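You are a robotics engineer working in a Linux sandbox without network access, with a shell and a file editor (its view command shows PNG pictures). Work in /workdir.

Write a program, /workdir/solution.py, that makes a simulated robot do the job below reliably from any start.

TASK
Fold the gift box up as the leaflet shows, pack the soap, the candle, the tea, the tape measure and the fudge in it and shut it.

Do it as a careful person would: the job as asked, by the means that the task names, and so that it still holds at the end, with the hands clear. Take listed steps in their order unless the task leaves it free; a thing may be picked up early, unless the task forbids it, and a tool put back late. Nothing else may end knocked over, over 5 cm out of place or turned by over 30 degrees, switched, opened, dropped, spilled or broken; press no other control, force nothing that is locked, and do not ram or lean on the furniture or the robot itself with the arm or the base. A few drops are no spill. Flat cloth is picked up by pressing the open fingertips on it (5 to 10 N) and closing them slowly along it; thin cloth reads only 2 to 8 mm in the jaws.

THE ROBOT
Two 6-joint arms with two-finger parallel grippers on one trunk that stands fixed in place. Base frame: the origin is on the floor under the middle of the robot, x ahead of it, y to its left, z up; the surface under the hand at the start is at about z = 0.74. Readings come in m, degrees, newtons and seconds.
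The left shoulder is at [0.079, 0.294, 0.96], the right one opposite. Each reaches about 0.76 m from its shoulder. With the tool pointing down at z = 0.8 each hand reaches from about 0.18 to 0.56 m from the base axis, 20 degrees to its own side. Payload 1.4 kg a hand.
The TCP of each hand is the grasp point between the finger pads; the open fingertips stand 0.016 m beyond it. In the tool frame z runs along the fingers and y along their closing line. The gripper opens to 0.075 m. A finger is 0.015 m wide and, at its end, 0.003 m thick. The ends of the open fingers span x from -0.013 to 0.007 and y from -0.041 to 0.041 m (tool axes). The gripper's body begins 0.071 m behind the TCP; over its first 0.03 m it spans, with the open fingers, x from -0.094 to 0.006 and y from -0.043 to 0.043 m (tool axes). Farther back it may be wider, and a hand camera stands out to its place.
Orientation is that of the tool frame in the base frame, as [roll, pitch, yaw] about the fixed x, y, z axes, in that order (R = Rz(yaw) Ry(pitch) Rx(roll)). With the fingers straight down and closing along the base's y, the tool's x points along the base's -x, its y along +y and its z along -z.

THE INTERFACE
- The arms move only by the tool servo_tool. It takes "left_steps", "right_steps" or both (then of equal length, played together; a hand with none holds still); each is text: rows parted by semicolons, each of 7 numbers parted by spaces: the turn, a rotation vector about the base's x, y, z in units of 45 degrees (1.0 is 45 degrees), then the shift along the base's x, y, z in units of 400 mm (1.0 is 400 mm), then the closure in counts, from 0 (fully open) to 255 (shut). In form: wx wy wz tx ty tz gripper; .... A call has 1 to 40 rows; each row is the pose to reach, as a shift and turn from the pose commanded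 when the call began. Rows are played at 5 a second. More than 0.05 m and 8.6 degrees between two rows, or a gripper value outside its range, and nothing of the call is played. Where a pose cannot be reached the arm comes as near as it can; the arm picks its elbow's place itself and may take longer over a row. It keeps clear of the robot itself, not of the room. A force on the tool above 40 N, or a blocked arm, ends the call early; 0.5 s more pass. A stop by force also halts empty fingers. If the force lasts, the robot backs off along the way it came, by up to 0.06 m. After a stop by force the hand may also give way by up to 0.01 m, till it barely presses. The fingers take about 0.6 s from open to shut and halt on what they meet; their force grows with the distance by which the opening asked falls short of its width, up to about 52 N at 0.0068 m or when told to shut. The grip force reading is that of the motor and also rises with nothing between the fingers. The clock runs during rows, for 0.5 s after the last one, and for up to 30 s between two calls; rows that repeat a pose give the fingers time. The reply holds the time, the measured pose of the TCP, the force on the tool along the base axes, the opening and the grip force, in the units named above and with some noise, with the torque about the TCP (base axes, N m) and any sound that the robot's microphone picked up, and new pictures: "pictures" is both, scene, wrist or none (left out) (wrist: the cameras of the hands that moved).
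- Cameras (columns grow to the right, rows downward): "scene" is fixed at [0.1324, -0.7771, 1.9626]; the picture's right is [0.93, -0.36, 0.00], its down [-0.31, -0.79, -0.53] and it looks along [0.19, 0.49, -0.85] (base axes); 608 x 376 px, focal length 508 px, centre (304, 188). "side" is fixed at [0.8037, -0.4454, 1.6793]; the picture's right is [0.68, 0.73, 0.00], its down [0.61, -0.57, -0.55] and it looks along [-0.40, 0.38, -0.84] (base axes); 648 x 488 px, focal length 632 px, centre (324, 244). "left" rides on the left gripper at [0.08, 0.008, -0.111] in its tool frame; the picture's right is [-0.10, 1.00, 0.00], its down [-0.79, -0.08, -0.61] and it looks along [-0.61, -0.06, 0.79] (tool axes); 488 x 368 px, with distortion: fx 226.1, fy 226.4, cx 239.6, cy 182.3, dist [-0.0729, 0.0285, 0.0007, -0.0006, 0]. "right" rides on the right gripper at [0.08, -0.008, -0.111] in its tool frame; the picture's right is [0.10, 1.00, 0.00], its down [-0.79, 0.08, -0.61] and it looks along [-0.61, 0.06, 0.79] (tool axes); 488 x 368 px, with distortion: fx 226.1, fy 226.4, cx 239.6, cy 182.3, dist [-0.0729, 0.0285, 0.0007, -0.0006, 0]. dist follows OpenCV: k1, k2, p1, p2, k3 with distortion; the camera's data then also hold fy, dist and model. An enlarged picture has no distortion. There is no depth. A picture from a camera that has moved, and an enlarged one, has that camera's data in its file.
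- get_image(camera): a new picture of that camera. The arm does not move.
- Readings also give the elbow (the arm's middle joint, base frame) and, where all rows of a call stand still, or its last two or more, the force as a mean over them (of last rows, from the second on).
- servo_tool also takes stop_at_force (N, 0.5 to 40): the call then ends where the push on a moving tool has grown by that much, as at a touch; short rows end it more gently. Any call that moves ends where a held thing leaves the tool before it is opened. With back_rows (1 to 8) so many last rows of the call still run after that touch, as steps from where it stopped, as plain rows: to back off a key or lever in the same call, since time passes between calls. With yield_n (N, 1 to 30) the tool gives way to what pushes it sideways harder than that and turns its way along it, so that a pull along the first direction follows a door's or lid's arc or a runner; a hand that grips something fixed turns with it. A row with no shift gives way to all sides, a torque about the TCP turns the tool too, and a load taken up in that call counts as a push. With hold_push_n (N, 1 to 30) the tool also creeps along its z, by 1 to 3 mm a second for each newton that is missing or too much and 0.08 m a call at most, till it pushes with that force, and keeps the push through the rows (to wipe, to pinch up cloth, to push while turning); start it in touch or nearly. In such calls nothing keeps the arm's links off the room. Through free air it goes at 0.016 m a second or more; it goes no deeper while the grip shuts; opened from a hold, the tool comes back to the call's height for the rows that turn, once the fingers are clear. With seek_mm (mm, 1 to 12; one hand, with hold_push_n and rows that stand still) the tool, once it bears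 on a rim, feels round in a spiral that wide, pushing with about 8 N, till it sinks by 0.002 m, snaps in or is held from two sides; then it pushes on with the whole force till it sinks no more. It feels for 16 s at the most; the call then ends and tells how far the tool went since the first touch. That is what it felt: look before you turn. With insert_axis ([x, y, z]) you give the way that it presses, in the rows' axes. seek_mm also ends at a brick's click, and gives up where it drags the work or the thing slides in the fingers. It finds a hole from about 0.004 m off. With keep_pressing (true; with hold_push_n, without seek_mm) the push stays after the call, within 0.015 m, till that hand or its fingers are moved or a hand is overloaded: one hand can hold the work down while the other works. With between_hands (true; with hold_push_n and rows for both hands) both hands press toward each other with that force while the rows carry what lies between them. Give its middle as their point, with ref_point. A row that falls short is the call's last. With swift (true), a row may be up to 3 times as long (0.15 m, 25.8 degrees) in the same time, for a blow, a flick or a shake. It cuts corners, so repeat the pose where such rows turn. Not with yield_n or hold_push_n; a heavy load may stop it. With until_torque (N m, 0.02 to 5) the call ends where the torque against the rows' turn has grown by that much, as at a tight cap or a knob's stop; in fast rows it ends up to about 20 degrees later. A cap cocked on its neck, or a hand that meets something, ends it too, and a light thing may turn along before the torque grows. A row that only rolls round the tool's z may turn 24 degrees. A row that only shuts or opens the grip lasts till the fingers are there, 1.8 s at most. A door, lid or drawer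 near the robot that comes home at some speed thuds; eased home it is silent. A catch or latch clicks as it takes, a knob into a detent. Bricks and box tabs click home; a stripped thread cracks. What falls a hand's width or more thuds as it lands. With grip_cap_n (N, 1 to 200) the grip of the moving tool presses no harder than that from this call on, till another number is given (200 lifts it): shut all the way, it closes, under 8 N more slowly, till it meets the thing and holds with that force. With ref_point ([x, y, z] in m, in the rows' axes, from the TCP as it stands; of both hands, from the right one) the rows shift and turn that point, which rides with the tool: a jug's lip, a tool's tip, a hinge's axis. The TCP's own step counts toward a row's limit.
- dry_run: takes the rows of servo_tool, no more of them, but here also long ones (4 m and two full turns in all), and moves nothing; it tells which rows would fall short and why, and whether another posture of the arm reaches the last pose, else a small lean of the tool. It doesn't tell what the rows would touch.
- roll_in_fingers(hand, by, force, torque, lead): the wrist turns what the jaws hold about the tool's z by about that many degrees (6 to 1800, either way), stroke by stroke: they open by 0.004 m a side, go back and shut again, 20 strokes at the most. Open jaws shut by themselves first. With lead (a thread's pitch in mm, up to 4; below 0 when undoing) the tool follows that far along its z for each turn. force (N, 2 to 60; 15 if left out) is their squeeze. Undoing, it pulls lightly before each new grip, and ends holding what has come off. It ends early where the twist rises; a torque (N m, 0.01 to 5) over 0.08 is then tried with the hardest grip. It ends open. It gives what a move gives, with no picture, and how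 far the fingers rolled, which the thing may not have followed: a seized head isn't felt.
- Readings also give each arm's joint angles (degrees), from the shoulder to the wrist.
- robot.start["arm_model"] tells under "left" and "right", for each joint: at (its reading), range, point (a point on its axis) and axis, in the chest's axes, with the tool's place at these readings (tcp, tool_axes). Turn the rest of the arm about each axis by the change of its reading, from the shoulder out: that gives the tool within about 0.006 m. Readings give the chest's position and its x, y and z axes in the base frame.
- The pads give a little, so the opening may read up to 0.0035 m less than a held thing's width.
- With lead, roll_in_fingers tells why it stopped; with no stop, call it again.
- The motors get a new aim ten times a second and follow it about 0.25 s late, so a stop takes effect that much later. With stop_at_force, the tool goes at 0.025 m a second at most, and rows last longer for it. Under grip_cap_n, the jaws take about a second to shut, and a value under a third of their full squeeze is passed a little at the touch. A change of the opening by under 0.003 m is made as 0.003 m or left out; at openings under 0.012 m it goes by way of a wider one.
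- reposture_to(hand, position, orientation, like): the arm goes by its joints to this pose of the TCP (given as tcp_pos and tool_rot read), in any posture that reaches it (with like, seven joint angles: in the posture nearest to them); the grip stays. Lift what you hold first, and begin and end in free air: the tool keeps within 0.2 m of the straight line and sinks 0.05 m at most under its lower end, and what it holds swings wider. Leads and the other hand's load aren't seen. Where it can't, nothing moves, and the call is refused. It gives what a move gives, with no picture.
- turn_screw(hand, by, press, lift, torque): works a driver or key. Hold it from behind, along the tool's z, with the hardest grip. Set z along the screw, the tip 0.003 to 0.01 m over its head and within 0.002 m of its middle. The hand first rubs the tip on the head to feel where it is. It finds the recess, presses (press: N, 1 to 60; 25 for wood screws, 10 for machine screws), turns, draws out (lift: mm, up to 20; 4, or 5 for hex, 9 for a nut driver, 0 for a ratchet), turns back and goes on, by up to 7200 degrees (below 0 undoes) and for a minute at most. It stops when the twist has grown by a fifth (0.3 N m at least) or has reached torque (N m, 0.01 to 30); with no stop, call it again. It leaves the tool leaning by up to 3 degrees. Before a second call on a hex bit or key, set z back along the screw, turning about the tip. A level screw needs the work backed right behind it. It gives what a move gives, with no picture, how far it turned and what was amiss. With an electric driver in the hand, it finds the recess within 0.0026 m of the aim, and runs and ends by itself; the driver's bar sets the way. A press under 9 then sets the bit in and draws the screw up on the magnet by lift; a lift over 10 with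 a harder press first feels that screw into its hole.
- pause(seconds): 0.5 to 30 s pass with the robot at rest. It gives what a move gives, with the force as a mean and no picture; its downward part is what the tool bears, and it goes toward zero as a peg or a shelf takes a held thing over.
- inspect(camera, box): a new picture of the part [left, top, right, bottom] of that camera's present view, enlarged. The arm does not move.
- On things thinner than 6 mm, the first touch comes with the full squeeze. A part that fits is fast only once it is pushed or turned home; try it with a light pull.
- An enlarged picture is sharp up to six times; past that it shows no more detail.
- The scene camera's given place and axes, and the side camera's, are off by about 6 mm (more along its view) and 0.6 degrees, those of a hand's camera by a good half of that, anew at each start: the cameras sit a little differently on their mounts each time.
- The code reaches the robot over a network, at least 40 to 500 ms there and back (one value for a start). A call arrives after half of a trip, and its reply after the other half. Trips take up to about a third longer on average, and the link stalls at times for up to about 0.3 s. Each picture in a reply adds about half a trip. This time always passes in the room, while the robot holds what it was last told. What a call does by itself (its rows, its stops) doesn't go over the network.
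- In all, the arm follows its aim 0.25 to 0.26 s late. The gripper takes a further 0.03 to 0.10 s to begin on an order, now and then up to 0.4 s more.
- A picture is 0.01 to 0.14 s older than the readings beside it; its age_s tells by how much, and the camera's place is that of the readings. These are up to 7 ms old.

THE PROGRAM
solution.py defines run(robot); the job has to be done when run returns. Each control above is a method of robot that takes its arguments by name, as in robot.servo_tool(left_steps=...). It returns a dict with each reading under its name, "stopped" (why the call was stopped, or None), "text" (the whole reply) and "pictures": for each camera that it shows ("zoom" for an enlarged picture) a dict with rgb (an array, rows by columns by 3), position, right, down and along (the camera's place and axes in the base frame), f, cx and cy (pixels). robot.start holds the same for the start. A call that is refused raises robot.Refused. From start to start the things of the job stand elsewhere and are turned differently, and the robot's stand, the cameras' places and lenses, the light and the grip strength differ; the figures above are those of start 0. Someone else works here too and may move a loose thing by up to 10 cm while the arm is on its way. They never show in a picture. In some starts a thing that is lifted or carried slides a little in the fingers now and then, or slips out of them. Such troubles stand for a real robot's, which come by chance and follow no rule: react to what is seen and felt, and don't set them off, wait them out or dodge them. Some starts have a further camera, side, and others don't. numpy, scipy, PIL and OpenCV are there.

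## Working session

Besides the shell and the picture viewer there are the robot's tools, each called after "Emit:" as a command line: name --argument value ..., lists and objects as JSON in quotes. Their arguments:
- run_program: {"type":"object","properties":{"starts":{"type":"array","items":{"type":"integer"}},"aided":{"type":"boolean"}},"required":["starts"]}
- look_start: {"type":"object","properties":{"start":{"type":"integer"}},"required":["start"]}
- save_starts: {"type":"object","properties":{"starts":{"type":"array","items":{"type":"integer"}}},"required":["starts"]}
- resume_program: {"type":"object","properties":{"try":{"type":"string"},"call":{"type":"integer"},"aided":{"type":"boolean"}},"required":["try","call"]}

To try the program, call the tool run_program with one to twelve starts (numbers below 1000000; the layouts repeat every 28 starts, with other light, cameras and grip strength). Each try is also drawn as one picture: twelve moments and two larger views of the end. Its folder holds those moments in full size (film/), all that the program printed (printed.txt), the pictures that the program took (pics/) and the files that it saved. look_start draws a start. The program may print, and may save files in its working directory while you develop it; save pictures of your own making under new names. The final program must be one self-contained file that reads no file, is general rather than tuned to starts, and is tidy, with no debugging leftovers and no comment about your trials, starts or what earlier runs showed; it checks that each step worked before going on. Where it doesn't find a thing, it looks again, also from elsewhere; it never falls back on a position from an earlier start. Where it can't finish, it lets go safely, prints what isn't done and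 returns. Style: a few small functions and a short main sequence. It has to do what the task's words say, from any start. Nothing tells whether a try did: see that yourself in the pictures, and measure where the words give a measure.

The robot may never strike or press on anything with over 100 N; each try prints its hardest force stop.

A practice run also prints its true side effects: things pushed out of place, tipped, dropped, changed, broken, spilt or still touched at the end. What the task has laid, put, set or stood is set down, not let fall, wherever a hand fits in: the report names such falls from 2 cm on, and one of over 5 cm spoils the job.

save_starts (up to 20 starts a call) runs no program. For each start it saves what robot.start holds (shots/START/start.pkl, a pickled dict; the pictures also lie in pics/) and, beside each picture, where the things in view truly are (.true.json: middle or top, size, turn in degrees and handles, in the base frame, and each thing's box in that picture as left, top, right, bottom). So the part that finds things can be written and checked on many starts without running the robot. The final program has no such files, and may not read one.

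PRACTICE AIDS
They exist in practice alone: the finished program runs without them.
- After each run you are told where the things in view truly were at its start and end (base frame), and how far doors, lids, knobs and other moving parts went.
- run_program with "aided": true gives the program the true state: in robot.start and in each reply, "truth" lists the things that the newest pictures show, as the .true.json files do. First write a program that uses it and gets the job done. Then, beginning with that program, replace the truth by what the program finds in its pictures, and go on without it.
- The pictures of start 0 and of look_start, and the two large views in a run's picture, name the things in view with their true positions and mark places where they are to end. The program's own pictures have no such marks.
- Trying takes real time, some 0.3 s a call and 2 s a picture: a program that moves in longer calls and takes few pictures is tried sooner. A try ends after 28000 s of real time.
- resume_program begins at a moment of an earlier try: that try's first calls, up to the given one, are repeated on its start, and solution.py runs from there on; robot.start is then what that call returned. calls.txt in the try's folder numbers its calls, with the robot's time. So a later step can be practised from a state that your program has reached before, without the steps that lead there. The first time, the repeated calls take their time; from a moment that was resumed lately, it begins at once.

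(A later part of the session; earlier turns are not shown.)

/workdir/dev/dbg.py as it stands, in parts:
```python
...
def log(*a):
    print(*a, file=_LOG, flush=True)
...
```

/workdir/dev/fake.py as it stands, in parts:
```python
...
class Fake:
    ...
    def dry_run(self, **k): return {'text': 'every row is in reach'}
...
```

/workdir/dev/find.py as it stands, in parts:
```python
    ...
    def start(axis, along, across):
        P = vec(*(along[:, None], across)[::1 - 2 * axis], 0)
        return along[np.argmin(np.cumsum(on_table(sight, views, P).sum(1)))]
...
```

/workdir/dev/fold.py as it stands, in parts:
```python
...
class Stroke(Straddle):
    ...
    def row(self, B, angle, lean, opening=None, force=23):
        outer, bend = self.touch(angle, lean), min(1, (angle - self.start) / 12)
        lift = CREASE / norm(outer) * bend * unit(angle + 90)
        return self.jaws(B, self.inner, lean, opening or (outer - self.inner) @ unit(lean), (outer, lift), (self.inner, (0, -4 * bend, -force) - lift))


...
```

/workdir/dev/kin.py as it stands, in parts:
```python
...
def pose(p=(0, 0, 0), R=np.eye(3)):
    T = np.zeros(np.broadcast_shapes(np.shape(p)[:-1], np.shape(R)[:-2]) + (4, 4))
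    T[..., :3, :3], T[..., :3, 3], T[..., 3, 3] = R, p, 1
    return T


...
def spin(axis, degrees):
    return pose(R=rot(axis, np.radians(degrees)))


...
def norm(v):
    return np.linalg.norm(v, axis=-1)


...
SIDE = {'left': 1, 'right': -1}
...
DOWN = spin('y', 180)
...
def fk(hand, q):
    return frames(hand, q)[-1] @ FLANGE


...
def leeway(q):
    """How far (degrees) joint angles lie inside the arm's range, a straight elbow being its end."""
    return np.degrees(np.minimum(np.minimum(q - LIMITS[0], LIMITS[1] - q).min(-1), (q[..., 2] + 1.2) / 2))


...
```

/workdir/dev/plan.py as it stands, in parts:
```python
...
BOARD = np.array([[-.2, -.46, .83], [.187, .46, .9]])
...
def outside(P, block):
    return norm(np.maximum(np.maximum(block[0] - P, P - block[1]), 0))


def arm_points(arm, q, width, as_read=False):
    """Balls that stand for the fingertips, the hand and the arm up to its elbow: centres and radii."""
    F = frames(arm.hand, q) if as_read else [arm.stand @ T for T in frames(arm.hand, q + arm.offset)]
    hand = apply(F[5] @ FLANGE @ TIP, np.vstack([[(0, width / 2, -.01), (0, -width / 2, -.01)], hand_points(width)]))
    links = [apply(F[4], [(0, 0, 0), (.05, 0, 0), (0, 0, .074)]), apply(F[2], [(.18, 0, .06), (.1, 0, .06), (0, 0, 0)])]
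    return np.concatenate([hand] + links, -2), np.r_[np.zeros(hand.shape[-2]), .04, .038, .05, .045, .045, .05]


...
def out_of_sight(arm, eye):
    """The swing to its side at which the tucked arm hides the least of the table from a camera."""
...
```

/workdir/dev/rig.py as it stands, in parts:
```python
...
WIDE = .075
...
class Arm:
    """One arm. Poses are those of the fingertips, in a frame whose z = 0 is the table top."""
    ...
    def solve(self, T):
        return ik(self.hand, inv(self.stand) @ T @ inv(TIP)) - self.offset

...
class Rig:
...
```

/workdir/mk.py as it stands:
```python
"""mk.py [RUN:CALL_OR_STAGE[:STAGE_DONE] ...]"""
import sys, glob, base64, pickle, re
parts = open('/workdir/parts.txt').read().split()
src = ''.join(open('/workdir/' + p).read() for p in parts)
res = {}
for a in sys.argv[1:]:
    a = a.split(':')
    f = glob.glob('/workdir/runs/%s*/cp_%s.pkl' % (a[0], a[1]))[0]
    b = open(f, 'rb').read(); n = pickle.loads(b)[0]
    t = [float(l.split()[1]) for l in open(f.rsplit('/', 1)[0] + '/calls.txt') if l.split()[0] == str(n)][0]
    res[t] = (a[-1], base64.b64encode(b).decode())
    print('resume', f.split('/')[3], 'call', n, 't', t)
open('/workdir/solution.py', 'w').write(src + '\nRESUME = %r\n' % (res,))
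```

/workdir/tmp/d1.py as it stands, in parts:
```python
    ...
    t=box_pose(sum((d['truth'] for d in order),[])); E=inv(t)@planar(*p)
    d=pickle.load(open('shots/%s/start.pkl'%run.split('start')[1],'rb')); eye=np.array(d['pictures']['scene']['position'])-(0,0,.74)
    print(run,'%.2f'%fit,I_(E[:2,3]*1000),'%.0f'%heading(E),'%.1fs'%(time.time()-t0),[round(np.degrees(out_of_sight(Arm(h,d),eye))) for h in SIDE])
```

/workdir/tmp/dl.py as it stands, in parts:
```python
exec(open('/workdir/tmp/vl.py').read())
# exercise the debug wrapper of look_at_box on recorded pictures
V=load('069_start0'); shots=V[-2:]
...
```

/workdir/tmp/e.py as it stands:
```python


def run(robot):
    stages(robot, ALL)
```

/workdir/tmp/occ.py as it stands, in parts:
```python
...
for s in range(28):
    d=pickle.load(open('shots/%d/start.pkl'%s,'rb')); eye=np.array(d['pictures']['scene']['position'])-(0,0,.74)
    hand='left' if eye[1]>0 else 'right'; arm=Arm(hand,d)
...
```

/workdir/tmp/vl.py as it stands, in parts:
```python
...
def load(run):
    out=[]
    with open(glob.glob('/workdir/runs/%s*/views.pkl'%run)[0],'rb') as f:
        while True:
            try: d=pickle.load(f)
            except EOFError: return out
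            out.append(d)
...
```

```bash
cd /workdir && head -c 1500 runs/074_start0/printed.txt; echo; grep -n "dry" -r runs/032_start8/solution.py | head; sed -n '/^def run/,$p' runs/032_start8/solution.py | head -50; python3 tmp/dry.py 2>&1 | tail -40; sed -n 148,158p runs/074_start12/out.txt | cut -c1-220
```

```text
1022:        r = job.robot.robot.dry_run(right_steps=rows_text(arm, fk('right', Q)))
1025:    pickle.dump(out, open('dry.pkl', 'wb')); log(time.time() - t0)
def run(robot):
    stages(robot, [('start', aided_start), ('clear', clear_table), ('exp', exp)])

RESUME = ('clear', 'gASVYw0AAAAAAABLMX2UKIwGYW5nbGVzlH2UKIwEYmFzZZRHAAAAAAAAAACMAkZXlEcAAAAAAAAAAIwCV1SUR4AAAAAAAAAAjAJJV5RHAAAAAAAAAACMAkJXlEeAAAAAAAAAAIwDTElElEcAAAAAAAAAAIwCTEaURwAAAAAAAAAAjAJSU5RHAAAAAAAAAACMA1JGRZRHAAAAAAAAAACMA1JCRZRHAAAAAAAAAACMA1JMV5RHAAAAAAAAAACMAkxTlEcAAAAAAAAAAIwDTEZFlEeAAAAAAAAAAIwDTEJFlEcAAAAAAAAAAIwDTExXlEcAAAAAAAAAAHWMBnRoaW5nc5R9lCiMBHNvYXCUjBZudW1weS5fY29yZS5tdWx0aWFycmF5lIwMX3JlY29uc3RydWN0lJOUjAVudW1weZSMB25kYXJyYXmUk5RLAIWUQwFilIeUUpQoSwFLBEsEhpRoGIwFZHR5cGWUk5SMAmY4lImIh5RSlChLA4wBPJROTk5K/////0r/////SwB0lGKJQ4CrTFjoerbrv////////98/AAAAAAAAAADufD81XrrZP////////9+/q0xY6Hq2678AAAAAAAAAAL6fGi/dJOI/AAAAAAAAAAAAAAAAAAAAAAAAAAAAAPA/AAAAAAAAAAAAAAAAAAAAAAAAAAAAAAAAAAAAAAAAAAAAAAAAAADwP5R0lGKMBmNhbmRsZZRoF2gaSwCFlGgch5RSlChLAUsESwSGlGgkiUOAxjnTd+L86z/toO/tHgffvwAAAAAAAAAA1XjpJjEI1D/toO/tHgffP8Y503fi/Os/AAAAAAAAAACWQ4ts5/vhPwAAAAAAAAAAAAAAAAAAAAAAAAAAAADwPwAAAAAAAAAAAAAAAAAAAAAAAAAAAAAAAAAAAAAAAAAAAAAAAAAA8D+UdJRijAN0ZWGUaBdoGksAhZRoHIeUUpQoSwFLBEsEhpRoJIlDgN7qdh7qbes/E9/9IDF74L8AAAAAAAAAAFpkO99Pjd8/E9/9IDF74D/e6nYe6m3rPwAAAAAAAAAAarx0kxgE4j8AAAAAAAAAAAAAAAAAAAAAAAAAAAAA8D8AAAAAAAAAAAAAAAAAAAAAAAAAAAAAAAAAAAAAAAAAAAAAAAAAAPA/lHSUYowMdGFwZSBtZWFzdXJllGgXaBpLAIWUaByHlFKUKEsBSwRLBIaUaCSJQ4De6nYe6m3rPxPf/SAxe+A/AAAAAAAAAAAUrkfhehTePxPf/SAxe+C/3up2Hupt6z8AAAAAAAAAAEJg5dAi2+G/AAAAAAAAAAAAAAAAAAAAAAAAAAAAAPA/AAAAAAAAAAAAAAAAAAAAAAAAAAAAAAAAAAAAAAAAAAAAAAAAAADwP5R0lGKMBWZ1ZGdllGgXaBpLAIWUaByHlFKUKEsBSwRLBIaUaCSJQ4Add3DXrm3hP9wvrqhj1uq/AAAAAAAAAACgGi/dJAbZP9wvrqhj1uo/HXdw165t4T8AAAAAAAAAANV46SYxCOC/AAAAAAAAAAAAAAAAAAAAAAAAAAAAAPA/AAAAAAAAAAAAAAAAAAAAAAAAAAAAAAAAAAAAAAAAAAAAAAAAAADwP5R0lGJ1jANib3iUaBdoGksAhZRoHIeUUpQoSwFLBEsEhpRoJIlDgIs+oiXwwu+/2GJPTNQyvz8AAAAAAAAAAIlBYOXQIts/2GJPTNQyv7+LPqIl8MLvvwAAAAAAAAAA/Knx0k1iUD8AAAAAAAAAAAAAAAAAAAAAAAAAAAAA8D8AAAAAAAAAAAAAAAAAAA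AAAAAAAAAAAAAAAAAAAAAAAAAAAAAAAPA/lHSUYowEZWRnZZRHP9BR64UeuFKMCmhhbGZfdGFibGWURz/jMzMzMzMzjAdsZWFmbGV0lGgXaBpLAIWUaByHlFKUKEsBSwRLBIaUaCSJQ4AHgcK41k+2v6IVGLTT4O8/AAAAAAAAAADD9Shcj8LlP6IVGLTT4O+/B4HCuNZPtr8AAAAAAAAAALgehetRuL6/AAAAAAAAAAAAAAAAAAAAAAAAAAAAAPA/AAAAAAAAAAAAAAAAAAAAAAAAAAAAAAAAAAAAAAAAAAAAAAAAAADwP5R0lGKMDGxlYWZsZXRfaGFsZpRHP8wo9cKPXCmMBnNxdWFyZZRLtIwFZnJvbnSUjARsZWZ0lHV9lChoWH2UKIwEaGFuZJRoWIwFd2lkdGiURz+zMzMzMzMzjAVzdGFuZJRoF2gaSwCFlGgch5RSlChLAUsESwSGlGgkiUOATbZi1wf+7z+lQrMvCFZNvytdvpDzbpa/lhdidmOJoT9B7ErsulRMP8QFBSL9/+8/zQQLfPwXV7/CDuwz2XBjP1GtfT1Gb5Y/gaBQtx7HVj+kLSSZBv7vPxnO93P/0+e/AAAAAAAAAAAAAAAAAAAAAAAAAAAAAAAAAAAAAAAA8D+UdJRijAZvZmZzZXSUaBdoGksAhZRoHIeUUpQoSwFLBoWUaCSJQzDYKsHicOaHv811GmmpvG0/Sphp+1dWej+8BRIUP8acPw4yychZ2IM/IxXGFoIchL+UdJRijAFxlGgXaBpLAIWUaByHlFKUKEsBSwaFlGgkiUMw6njU2pLt4T8kkxCcu0bvP76i+USHC+O/b357fdMZ478+icnCVHJ1P/VhtwNxmFw/lHSUYowDYWltlGgXaBpLAIWUaByHlFKUKEsBSwaFlGgkiUMwoxaKXYzE4T9FDqa5A4/vP6bAxL94POO/N+IkVXgo47+/j+3RiUtrv4PRqT8MW4m/lHSUYowEbGVhZJRoF2gaSwCFlGgch5RSlChLAUsGhZRoJIlDMJ19qjxdl3c/814MQnmnnr8p4jQag/qQvzmdUqJG35E/KeI0GoP6kD9JWHAqCsSSP5R0lGKMBHB1c2iUaBdoGksAhZRoHIeUUpQoSwFLBoWUaCSJQzAAAAAAAAAAAAAAAAAAAAAAAAAAAAAAAAAAAAAAAAAAAAAAAAAAAAAAAAAAAAAAAACUdJRijARzZW50lGgXaBpLAIWUaByHlFKUKEsBSwRLBIaUaCSJQ4BEtd8EeRHqv/hyG1BDa+G/whSCsceeyT8JCM7hIfvePwqGsZujzOC/BL85sC/X6j+s040pJX3CP8+HEo8BQuI/LPjbUsCNz7/fk5qkuMiJP5TekhaFAu+/ZvXPNWIT6z8AAAAAAAAAAAAAAAAAAAAAAAAAAAAAAAAAAAAAAADwP5R0lGKMBGdvYWyUaBdoGksAhZRoHIeUUpQoSwFLBEsEhpRoJIlDgKu+kPKySuu/////////379HIO4vxj/DP6IYw7EqbN8/FhyBjIuD37+rTFjoerbrP4xzC34aOrY/f/4NH9jA4T+Ncwt+GjrGvwAAAAAAAAAAFxyBjIuD77+sFZh0LOuwPwAAAAAAAAAAAAAAAAAAAAAAAAAAAAAAAAAAAAAAAPA/lHSUYnWMBXJpZ2h0lH2UKGhbaJVoXEc/szMzMzMzM2hdaBdoGksAhZRoHIeUUpQoSwFLBEsEhpRoJIlDgE22YtcH/u8/pUKzLwhWTb8rXb6Q826Wv5YXYnZjiaE/QexK7LpUTD/EBQUi/f/vP80EC3z8F1e/wg7sM9lwYz9RrX09Rm+WP4GgULcex1Y/pC0kmQb+7z8Zzvdz/9PnvwAAAAAAAAAAAAAAAAAAAAAAAAAAAAAAAAAAAAAAAPA/lHSUYmhkaBdoGksAhZRoHIeUUpQoSwFLBoWUaCSJQzA7jbRU3o6QvzPhl/p5U4E/6rKY2HxcWz82sFWCxeGsP8dGIF7XL5g/wLLSpBR0mz+UdJRiaGtoF2gaSwCFlGgch5RSlChLAUsGhZRoJIlDMD5hblR4yPC/GicXkr8VkL+uuiJbnyC4P345mQWX/uO/Z2K3A3GYfD85nVKiRt+BP5R0lGJocmgXaBpLAIWUaByHlFKUKEsBSwaFlGgkiUMwZHMtOFLB8L9Du+8mQ5p3v+LIistkHLU/wJcIspPT47/jEhJJ9ZmuvAAAAAAAgKK8lHSUYmh5aBdoGksAhZRoHIeUUpQoSwFLBoWUaCSJQzCdfao8XZd3vw8SNvBd7o6/KeI0GoP6kD85nVKiRt+RvyniNBqD+pA/SVhwKgrEkj+UdJRiaIBog2iHaBdoGksAhZRoHIeUUpQoSwFLBEsEhpRoJIlDgE9NkH1zwdu/Bc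sSwlxm6z/dYA4yJPbRP1B9j4lKRM4/MRGsOi8m5z//CsnBlYfgP5BfFHJvUd2/8ECh87Fu47/WNgKU1TDhv0/c51bU13E/+3Kli2796r/gnh/3GKTwPwAAAAAAAAAAAAAAAAAAAAAAAAAAAAAAAAAAAAAAAPA/lHSUYmiOaBdoGksAhZRoHIeUUpQoSwFLBEsEhpRoJIlDgEHIvVczzty/klcioNRi6z8cln/ZRlHQP8j3s2U2C88/W6aP57Wr6D/nlkA9/obgP8eQkJmG2de/jA6OhVQk47/qBQqgq9bcvwwR95AgiJ0/kQjdRGKN7L+hLJLqY0zRPwAAAAAAAAAAAAAAAAAAAAAAAAAAAAAAAAAAAAAAAPA/lHSUYnV1h5Qu')
{"the arm would meet the robot's body": 56} 480 56
bad [431. 401. 393. 391. 386. 378. 375. 374. 366. 345. 343. 340. 339. 339. 338. 337. 337. 331. 330. 329. 324. 323. 323. 323. 321.]
 which [47 47 46 47 47 47 47 47 47 47 47 47 47 47 47 47 47 47 47 47 47 47 47 47 47]
ok [296. 296. 296. 297. 298. 302. 313.]
bad [49. 27. 26. 23. 18. 18. 16. 16. 16. 10.  8.  8.  5.  4.  4.  1.  0.  0.  0.  0.  0.  0.  0.  0.  0.]
 which [15 10 22 25  9 19  3 10 31 25 21 40  9 37 21 23 38 24 24 23 20 21 16 20 24]
ok [-19.   0.   0.   0.   0.   8.  21.]
bad [40.  8.  6.  4.  3.  0.  0.  0.  0.  0.  0.  0.  0.  0.  0.  0.  0.  0.  0.  0.  0.  0.  0.  0.  0.]
 which [15  9  3 31 10 25 12 34  4 12 21 20 20  6 23 16 34 24 16 14 23 34 12 20 25]
ok [-29.   0.   0.   0.   0.   0.  12.]
bad [40. 21. 11. 10.  8.  4.  0.  0.  0.  0.  0.  0.  0.  0.  0.  0.  0.  0.  0.  0.  0.  0.  0.  0.  0.]
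 which [15 31 11 21  9 31 10 25  4 12 21 16 20 12 23 34 34 24 24 14 20 23 12 20 25]
ok [-29.   0.   0.   0.   0.   1.  14.]
[ 70.  61. -23.  -9. -25. -69.] 0.431 47 [ 0.145 -0.065  0.349] cam [0.214 0.103 0.153]
[ 60.  53.  -5. -10.   4.  24.] 0.401 47 [ 0.175 -0.1    0.379] cam [0.241 0.02  0.157]
[ 45. -53.  78. -48. -15.  82.] 0.393 46 [ 0.008 -0.352  0.392] cam [ 0.134 -0.243  0.232]
[ 59.  50.   2. -25. -23. -55.] 0.391 47 [ 0.174 -0.108  0.389] cam [0.256 0.017 0.139]
[-59.  49.  32. -34.  29. -62.] 0.386 47 [ 0.174 -0.486  0.395] cam [ 0.207 -0.501  0.095]
[ 70.  46.  -8. -21. -21.  58.] 0.378 47 [ 0.132 -0.101  0.402] cam [0.212 0.075 0.2  ]
[ 57.  45.  19.  -9. -28. -83.] 0.375 47 [ 0.174 -0.126  0.405] cam [ 0.225 -0.069  0.149]
[ 27.  44.  36. -32.  -6.  84.] 0.374 47 [ 0.242 -0.209  0.41 ] cam [ 0.264 -0.207  0.111]
[-59. -43.  79. -76.  14. -14.] 0.366 47 [-0.022 -0.163  0.414] cam [ 0.141 -0.412  0.236]
[ 57.  36.  21. -51.   7.  54.] 0.345 47 [ 0.154 -0.154  0.435] cam [ 0.244 -0.013  0.158]
[ 75.  35.  13. -43. -37. -24.] 0.343 47 [ 0.103 -0.135  0.437] cam [0.167 0.05  0.192]
[ 30.  33.  24. -24.  43.  68.] 0.34 47 [ 0.203 -0.218  0.441] cam [ 0.301 -0.14   0.185]
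[ 57. -33.  68. -45. -18.  63.] 0.339 47 [-0.008 -0.404  0.441] cam [ 0.139 -0.203  0.247]
[ -3. -33.  77. -66. -13.  55.] 0.339 47 [-0.064 -0.294  0.441] cam [ 0.187 -0.316  0.214]

[0.181 0.477 0.064 0.14  0.091 0.046] 212.59690035351798 [  8.   5.   2.   0.  -1.  -1.  -2.  -3.  -3.  -3.  -3.  -4.  -5.  -5.  -5.  -6.  -6.  -6.  -7.  -7.  -8.  -9. -10. -10. -12.] [-38. -27. -19. -11.  -1.   6.  19.]
[318 678s] top RS=73.1 | l 95,4,21 d 12,4,4 F 5,1,22 w 47.9 f 0
[322 683s 0.4] look moved -1,-0,-0 fits 261/1 err -1,1,-0.2 RS=37.6(-7.7)! RBE=0.3(-3.4)
[327 694s] pressed RS inside 27 to 118 lean 30  | l 100,2,3 d 3,2,0 F 2,-1,26 w 74.6 f 0
[328 696s] closed RS=44.2 | l 91,1,5 d -2,1,2 F 1,-1,23 w 61.5 f 4
[329 702s] top RS=120.4 | l 75,1,14 d 4,1,4 F 5,-3,22 w 22.3 f 0
[333 708s 0.4] look moved -2,-0,-0 fits 243/5 err -3,1,-0.3 RS=63.1(-5.4) RBE=0.3(-3.2) LS=79.3(+3.6)
  NOTE 338 left hand out of reach, approached as far as the arm can: row 10 (row 10: the arm would meet the robot's body; short by 0.004 m and 1.0 degrees)
trying again: a move fell short
[341 726s 0.4] look moved -2,-1,0 fits 262/3 err -4,0,-0.3 RS=63.1(-4.7) LS=79.3(+3.2)
TROUBLE the RS does not stay up
```

```bash
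cd /workdir && tail -8 runs/074_start7/out.txt | cut -c1-330; tail -4 runs/074_start7/calls.txt; cat > tmp/a.py <<'E'
exec(open('tmp/vl.py').read())
import pickle,glob
for s in (7,):
    n,d,arms=pickle.load(open('runs/074_start%d/cp_survey.pkl'%s,'rb'))
    print({k:np.degrees(v) for k,v in d['aside'].items()}, d['edge'], d['ends'], {k:v[:2,3].round(2) for k,v in d['things'].items()})
for s in range(28):
    f=glob.glob('shots/%d/start.pkl'%s)
    if f:
        st=pickle.load(open(f[0],'rb')); 
        j=Rig.__new__(Rig); arms={h:Arm(h,st) for h in SIDE}
        eye=np.subtract(st['pictures']['scene']['position'],(0,0,.74))
        print(s, np.round(st['pictures']['scene']['position'],2), [round(np.degrees(out_of_sight(a,eye))) for a in arms.values()], end=' | ')
E
python3 tmp/a.py 2>&1 | cut -c1-3000
```

```text
[46 107s] above  | l -203,449,31 d 1,0,0 F 1,1,-1 w 44.7 f 12
[47 109s] down  | l -203,449,9 d 1,-0,4 F -1,1,2 w 44.7 f 13
  sees 0.99
[50 113s] soap moved -2,-1,-0 err 3,-4,0 z 750
park tape measure right 9.5 276,-530
  NOTE 52 the right forearm leant on something, up to 12 N [0.4, -0.3, -0.3] [0.2, 1.0, 0.4]
  NOTE 52 stopped in row 10 (right hand): LIMIT at 40 N  [0.4, -0.3, -0.3] [0.2, 1.0, 0.4]
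TROUBLE stopped in row 10 (right hand): the force on the tool passed its limit at 40 N (the readings are from after the stop); the commanded pose is now the measured one
49 113.2 s servo_tool
50 113.4 s get_image
51 117.5 s servo_tool
52 120.2 s servo_tool
{'left': np.float64(59.99999999999999), 'right': np.float64(-119.99999999999999)} 0.2160000000000001 [np.float64(-0.5959999999999998), np.float64(0.7839999999999999)] {'tape measure': array([ 0.43, -0.41]), 'candle': array([0.28, 0.24]), 'fudge': array([ 0.49, -0.33]), 'tea': array([0.63, 0.41]), 'soap': array([0.37, 0.44])}
0 [ 0.13 -0.78  1.96] [60, -75] | 1 [0.01 0.74 1.42] [120, -60] | 2 [0.31 0.8  2.03] [60, -60] | 3 [ 0.86 -0.63  1.39] [60, -60] | 4 [0.26 1.12 1.73] [75, -60] | 5 [ 0.31 -0.78  1.5 ] [60, -60] | 6 [ 0.37 -0.51  1.72] [60, -60] | 7 [-0.12 -0.62  1.93] [60, -120] | 8 [0.87 0.52 1.57] [60, -60] | 9 [ 0.25 -0.58  1.57] [60, -60] | 10 [ 0.37 -0.64  1.45] [60, -60] | 11 [-0.08 -0.74  1.39] [60, -120] | 12 [0.75 0.58 1.7 ] [60, -60] | 13 [ 0.71 -0.73  1.55] [60, -60] | 14 [0.34 0.58 1.67] [60, -60] | 15 [0.05 0.38 1.69] [60, -60] | 16 [0.75 0.51 1.68] [60, -60] | 17 [0.3  0.57 1.72] [60, -60] | 18 [-0.   -0.76  2.02] [60, -90] | 19 [0.   0.66 2.04] [90, -60] | 20 [0.77 0.67 1.5 ] [60, -60] | 21 [0.75 0.81 1.89] [60, -60] | 22 [0.42 0.83 1.39] [60, -60] | 23 [ 0.23 -0.63  1.58] [60, -75] | 24 [0.21 0.8  1.38] [75, -60] | 25 [-0.36 -0.75  1.55] [60, -60] | 26 [0.15 0.85 1.94] [75, -60] | 27 [ 0.8  -0.37  1.66] [60, -60] | 
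```

View /workdir/runs/074_start7/film.png

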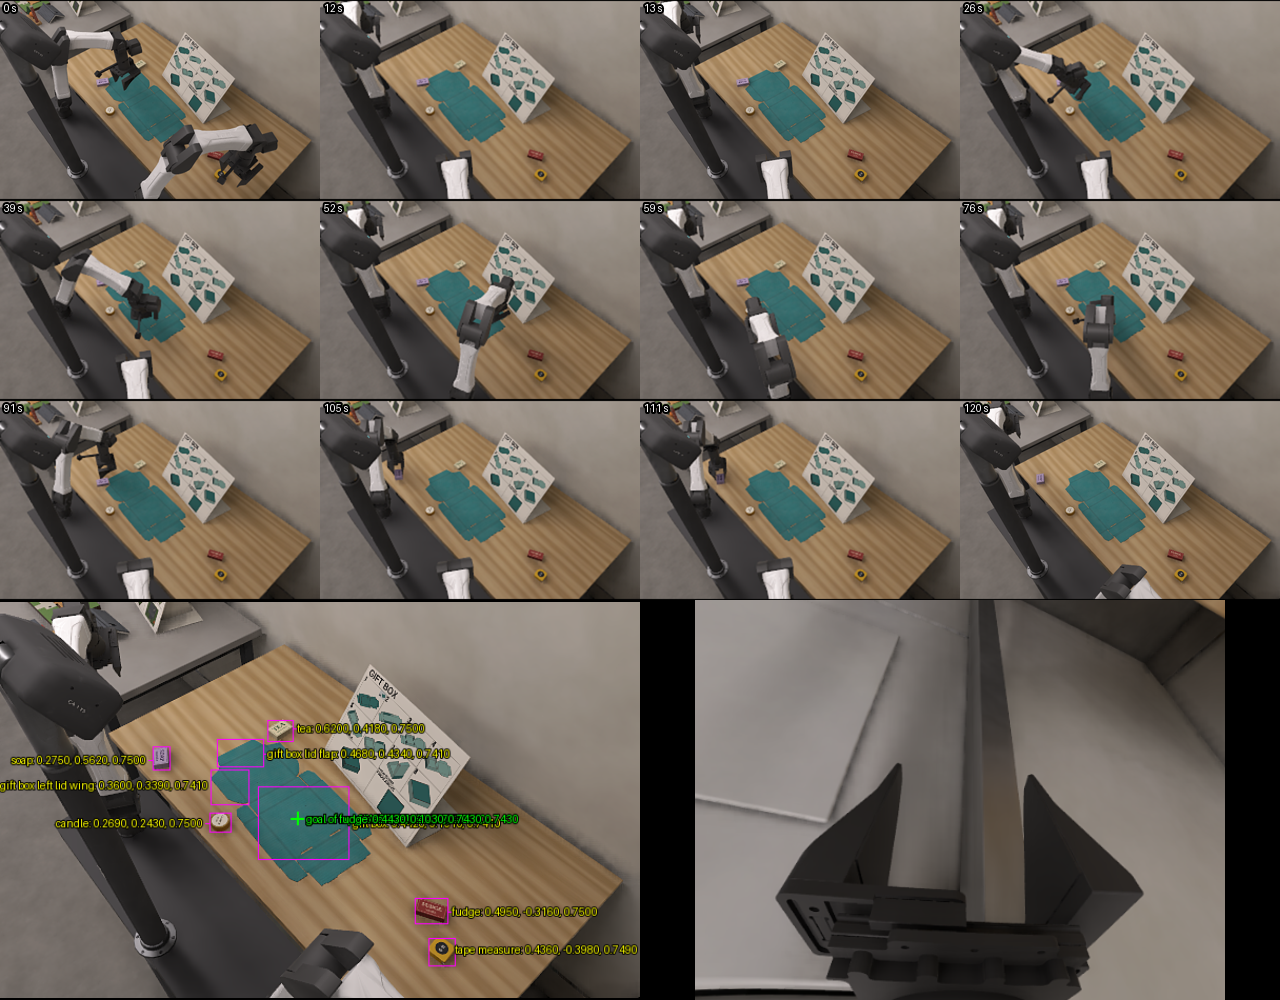

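```bash
cd /workdir && cp tmp/e.py tmp/e_all.py && cat > tmp/e.py <<'E'


def run(robot):
    import os
    rig = Rig(robot); out = []; rnd = np.random.default_rng(int(abs(robot.start['pictures']['scene']['position'][0]) * 1e5)); t0 = time.time()
    for hand, arm in rig.arms.items():
        n = 200000
        p = rnd.uniform((.12, -.35, -.04), (.45, .62, .2), (n, 3)) * (1, SIDE[hand], 1)
        T = pose(p) @ spin('z', rnd.uniform(-180, 180, n)) @ spin('y', rnd.uniform(0, 55, n)) @ spin('z', rnd.uniform(-180, 180, n)) @ DOWN
        q = arm.solve(T); ok = leeway(q) > 2; T, q = T[ok], q[ok]
        P, r = arm_points(arm, q, WIDE, True); gap = (outside(P, BOARD) - r).min(-1)
        T = T[(gap < .012) & ((P[..., 2] - r).min(-1) > .7)]
        k = 0
        for G in T:
            d = rnd.normal(size=3) * (.2, .6, .6) + (1, 0, 0); d /= norm(d)
            Q = arm.solve(pose(np.outer(np.linspace(.08, 0, 21), d)) @ G)
            if leeway(Q).min() < 1: continue
            P, r = arm_points(arm, Q[0], WIDE, True)
            if (outside(P, BOARD) - r).min() < .045: continue
            mid = np.r_[Q[0][0] * .5, np.radians([35, -20, -45, 0]), Q[0][5]]
            Q = np.vstack([np.linspace(arm.q, mid, 8)[1:], np.linspace(mid, Q[0], 14)[1:-1], Q])
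            w = [0, .04, WIDE][k % 3]
            try: res = robot.dry_run(**{hand + '_steps': '; '.join(arm.row(X, w) for X in fk(hand, Q))})['text']
            except robot.Refused as e: res = 'REFUSED ' + str(e)
            out.append((hand, w, Q.astype(np.float32), res)); k += 1
            if k % 20 == 0: pickle.dump(out, open('dry.pkl', 'wb'))
            if k >= 120 or time.time() - t0 > (100 if hand == 'left' else 200): break
    pickle.dump(out, open('dry.pkl', 'wb')); log(len(out), time.time() - t0)
E
python3 mk.py
```

```text
(no output)
```

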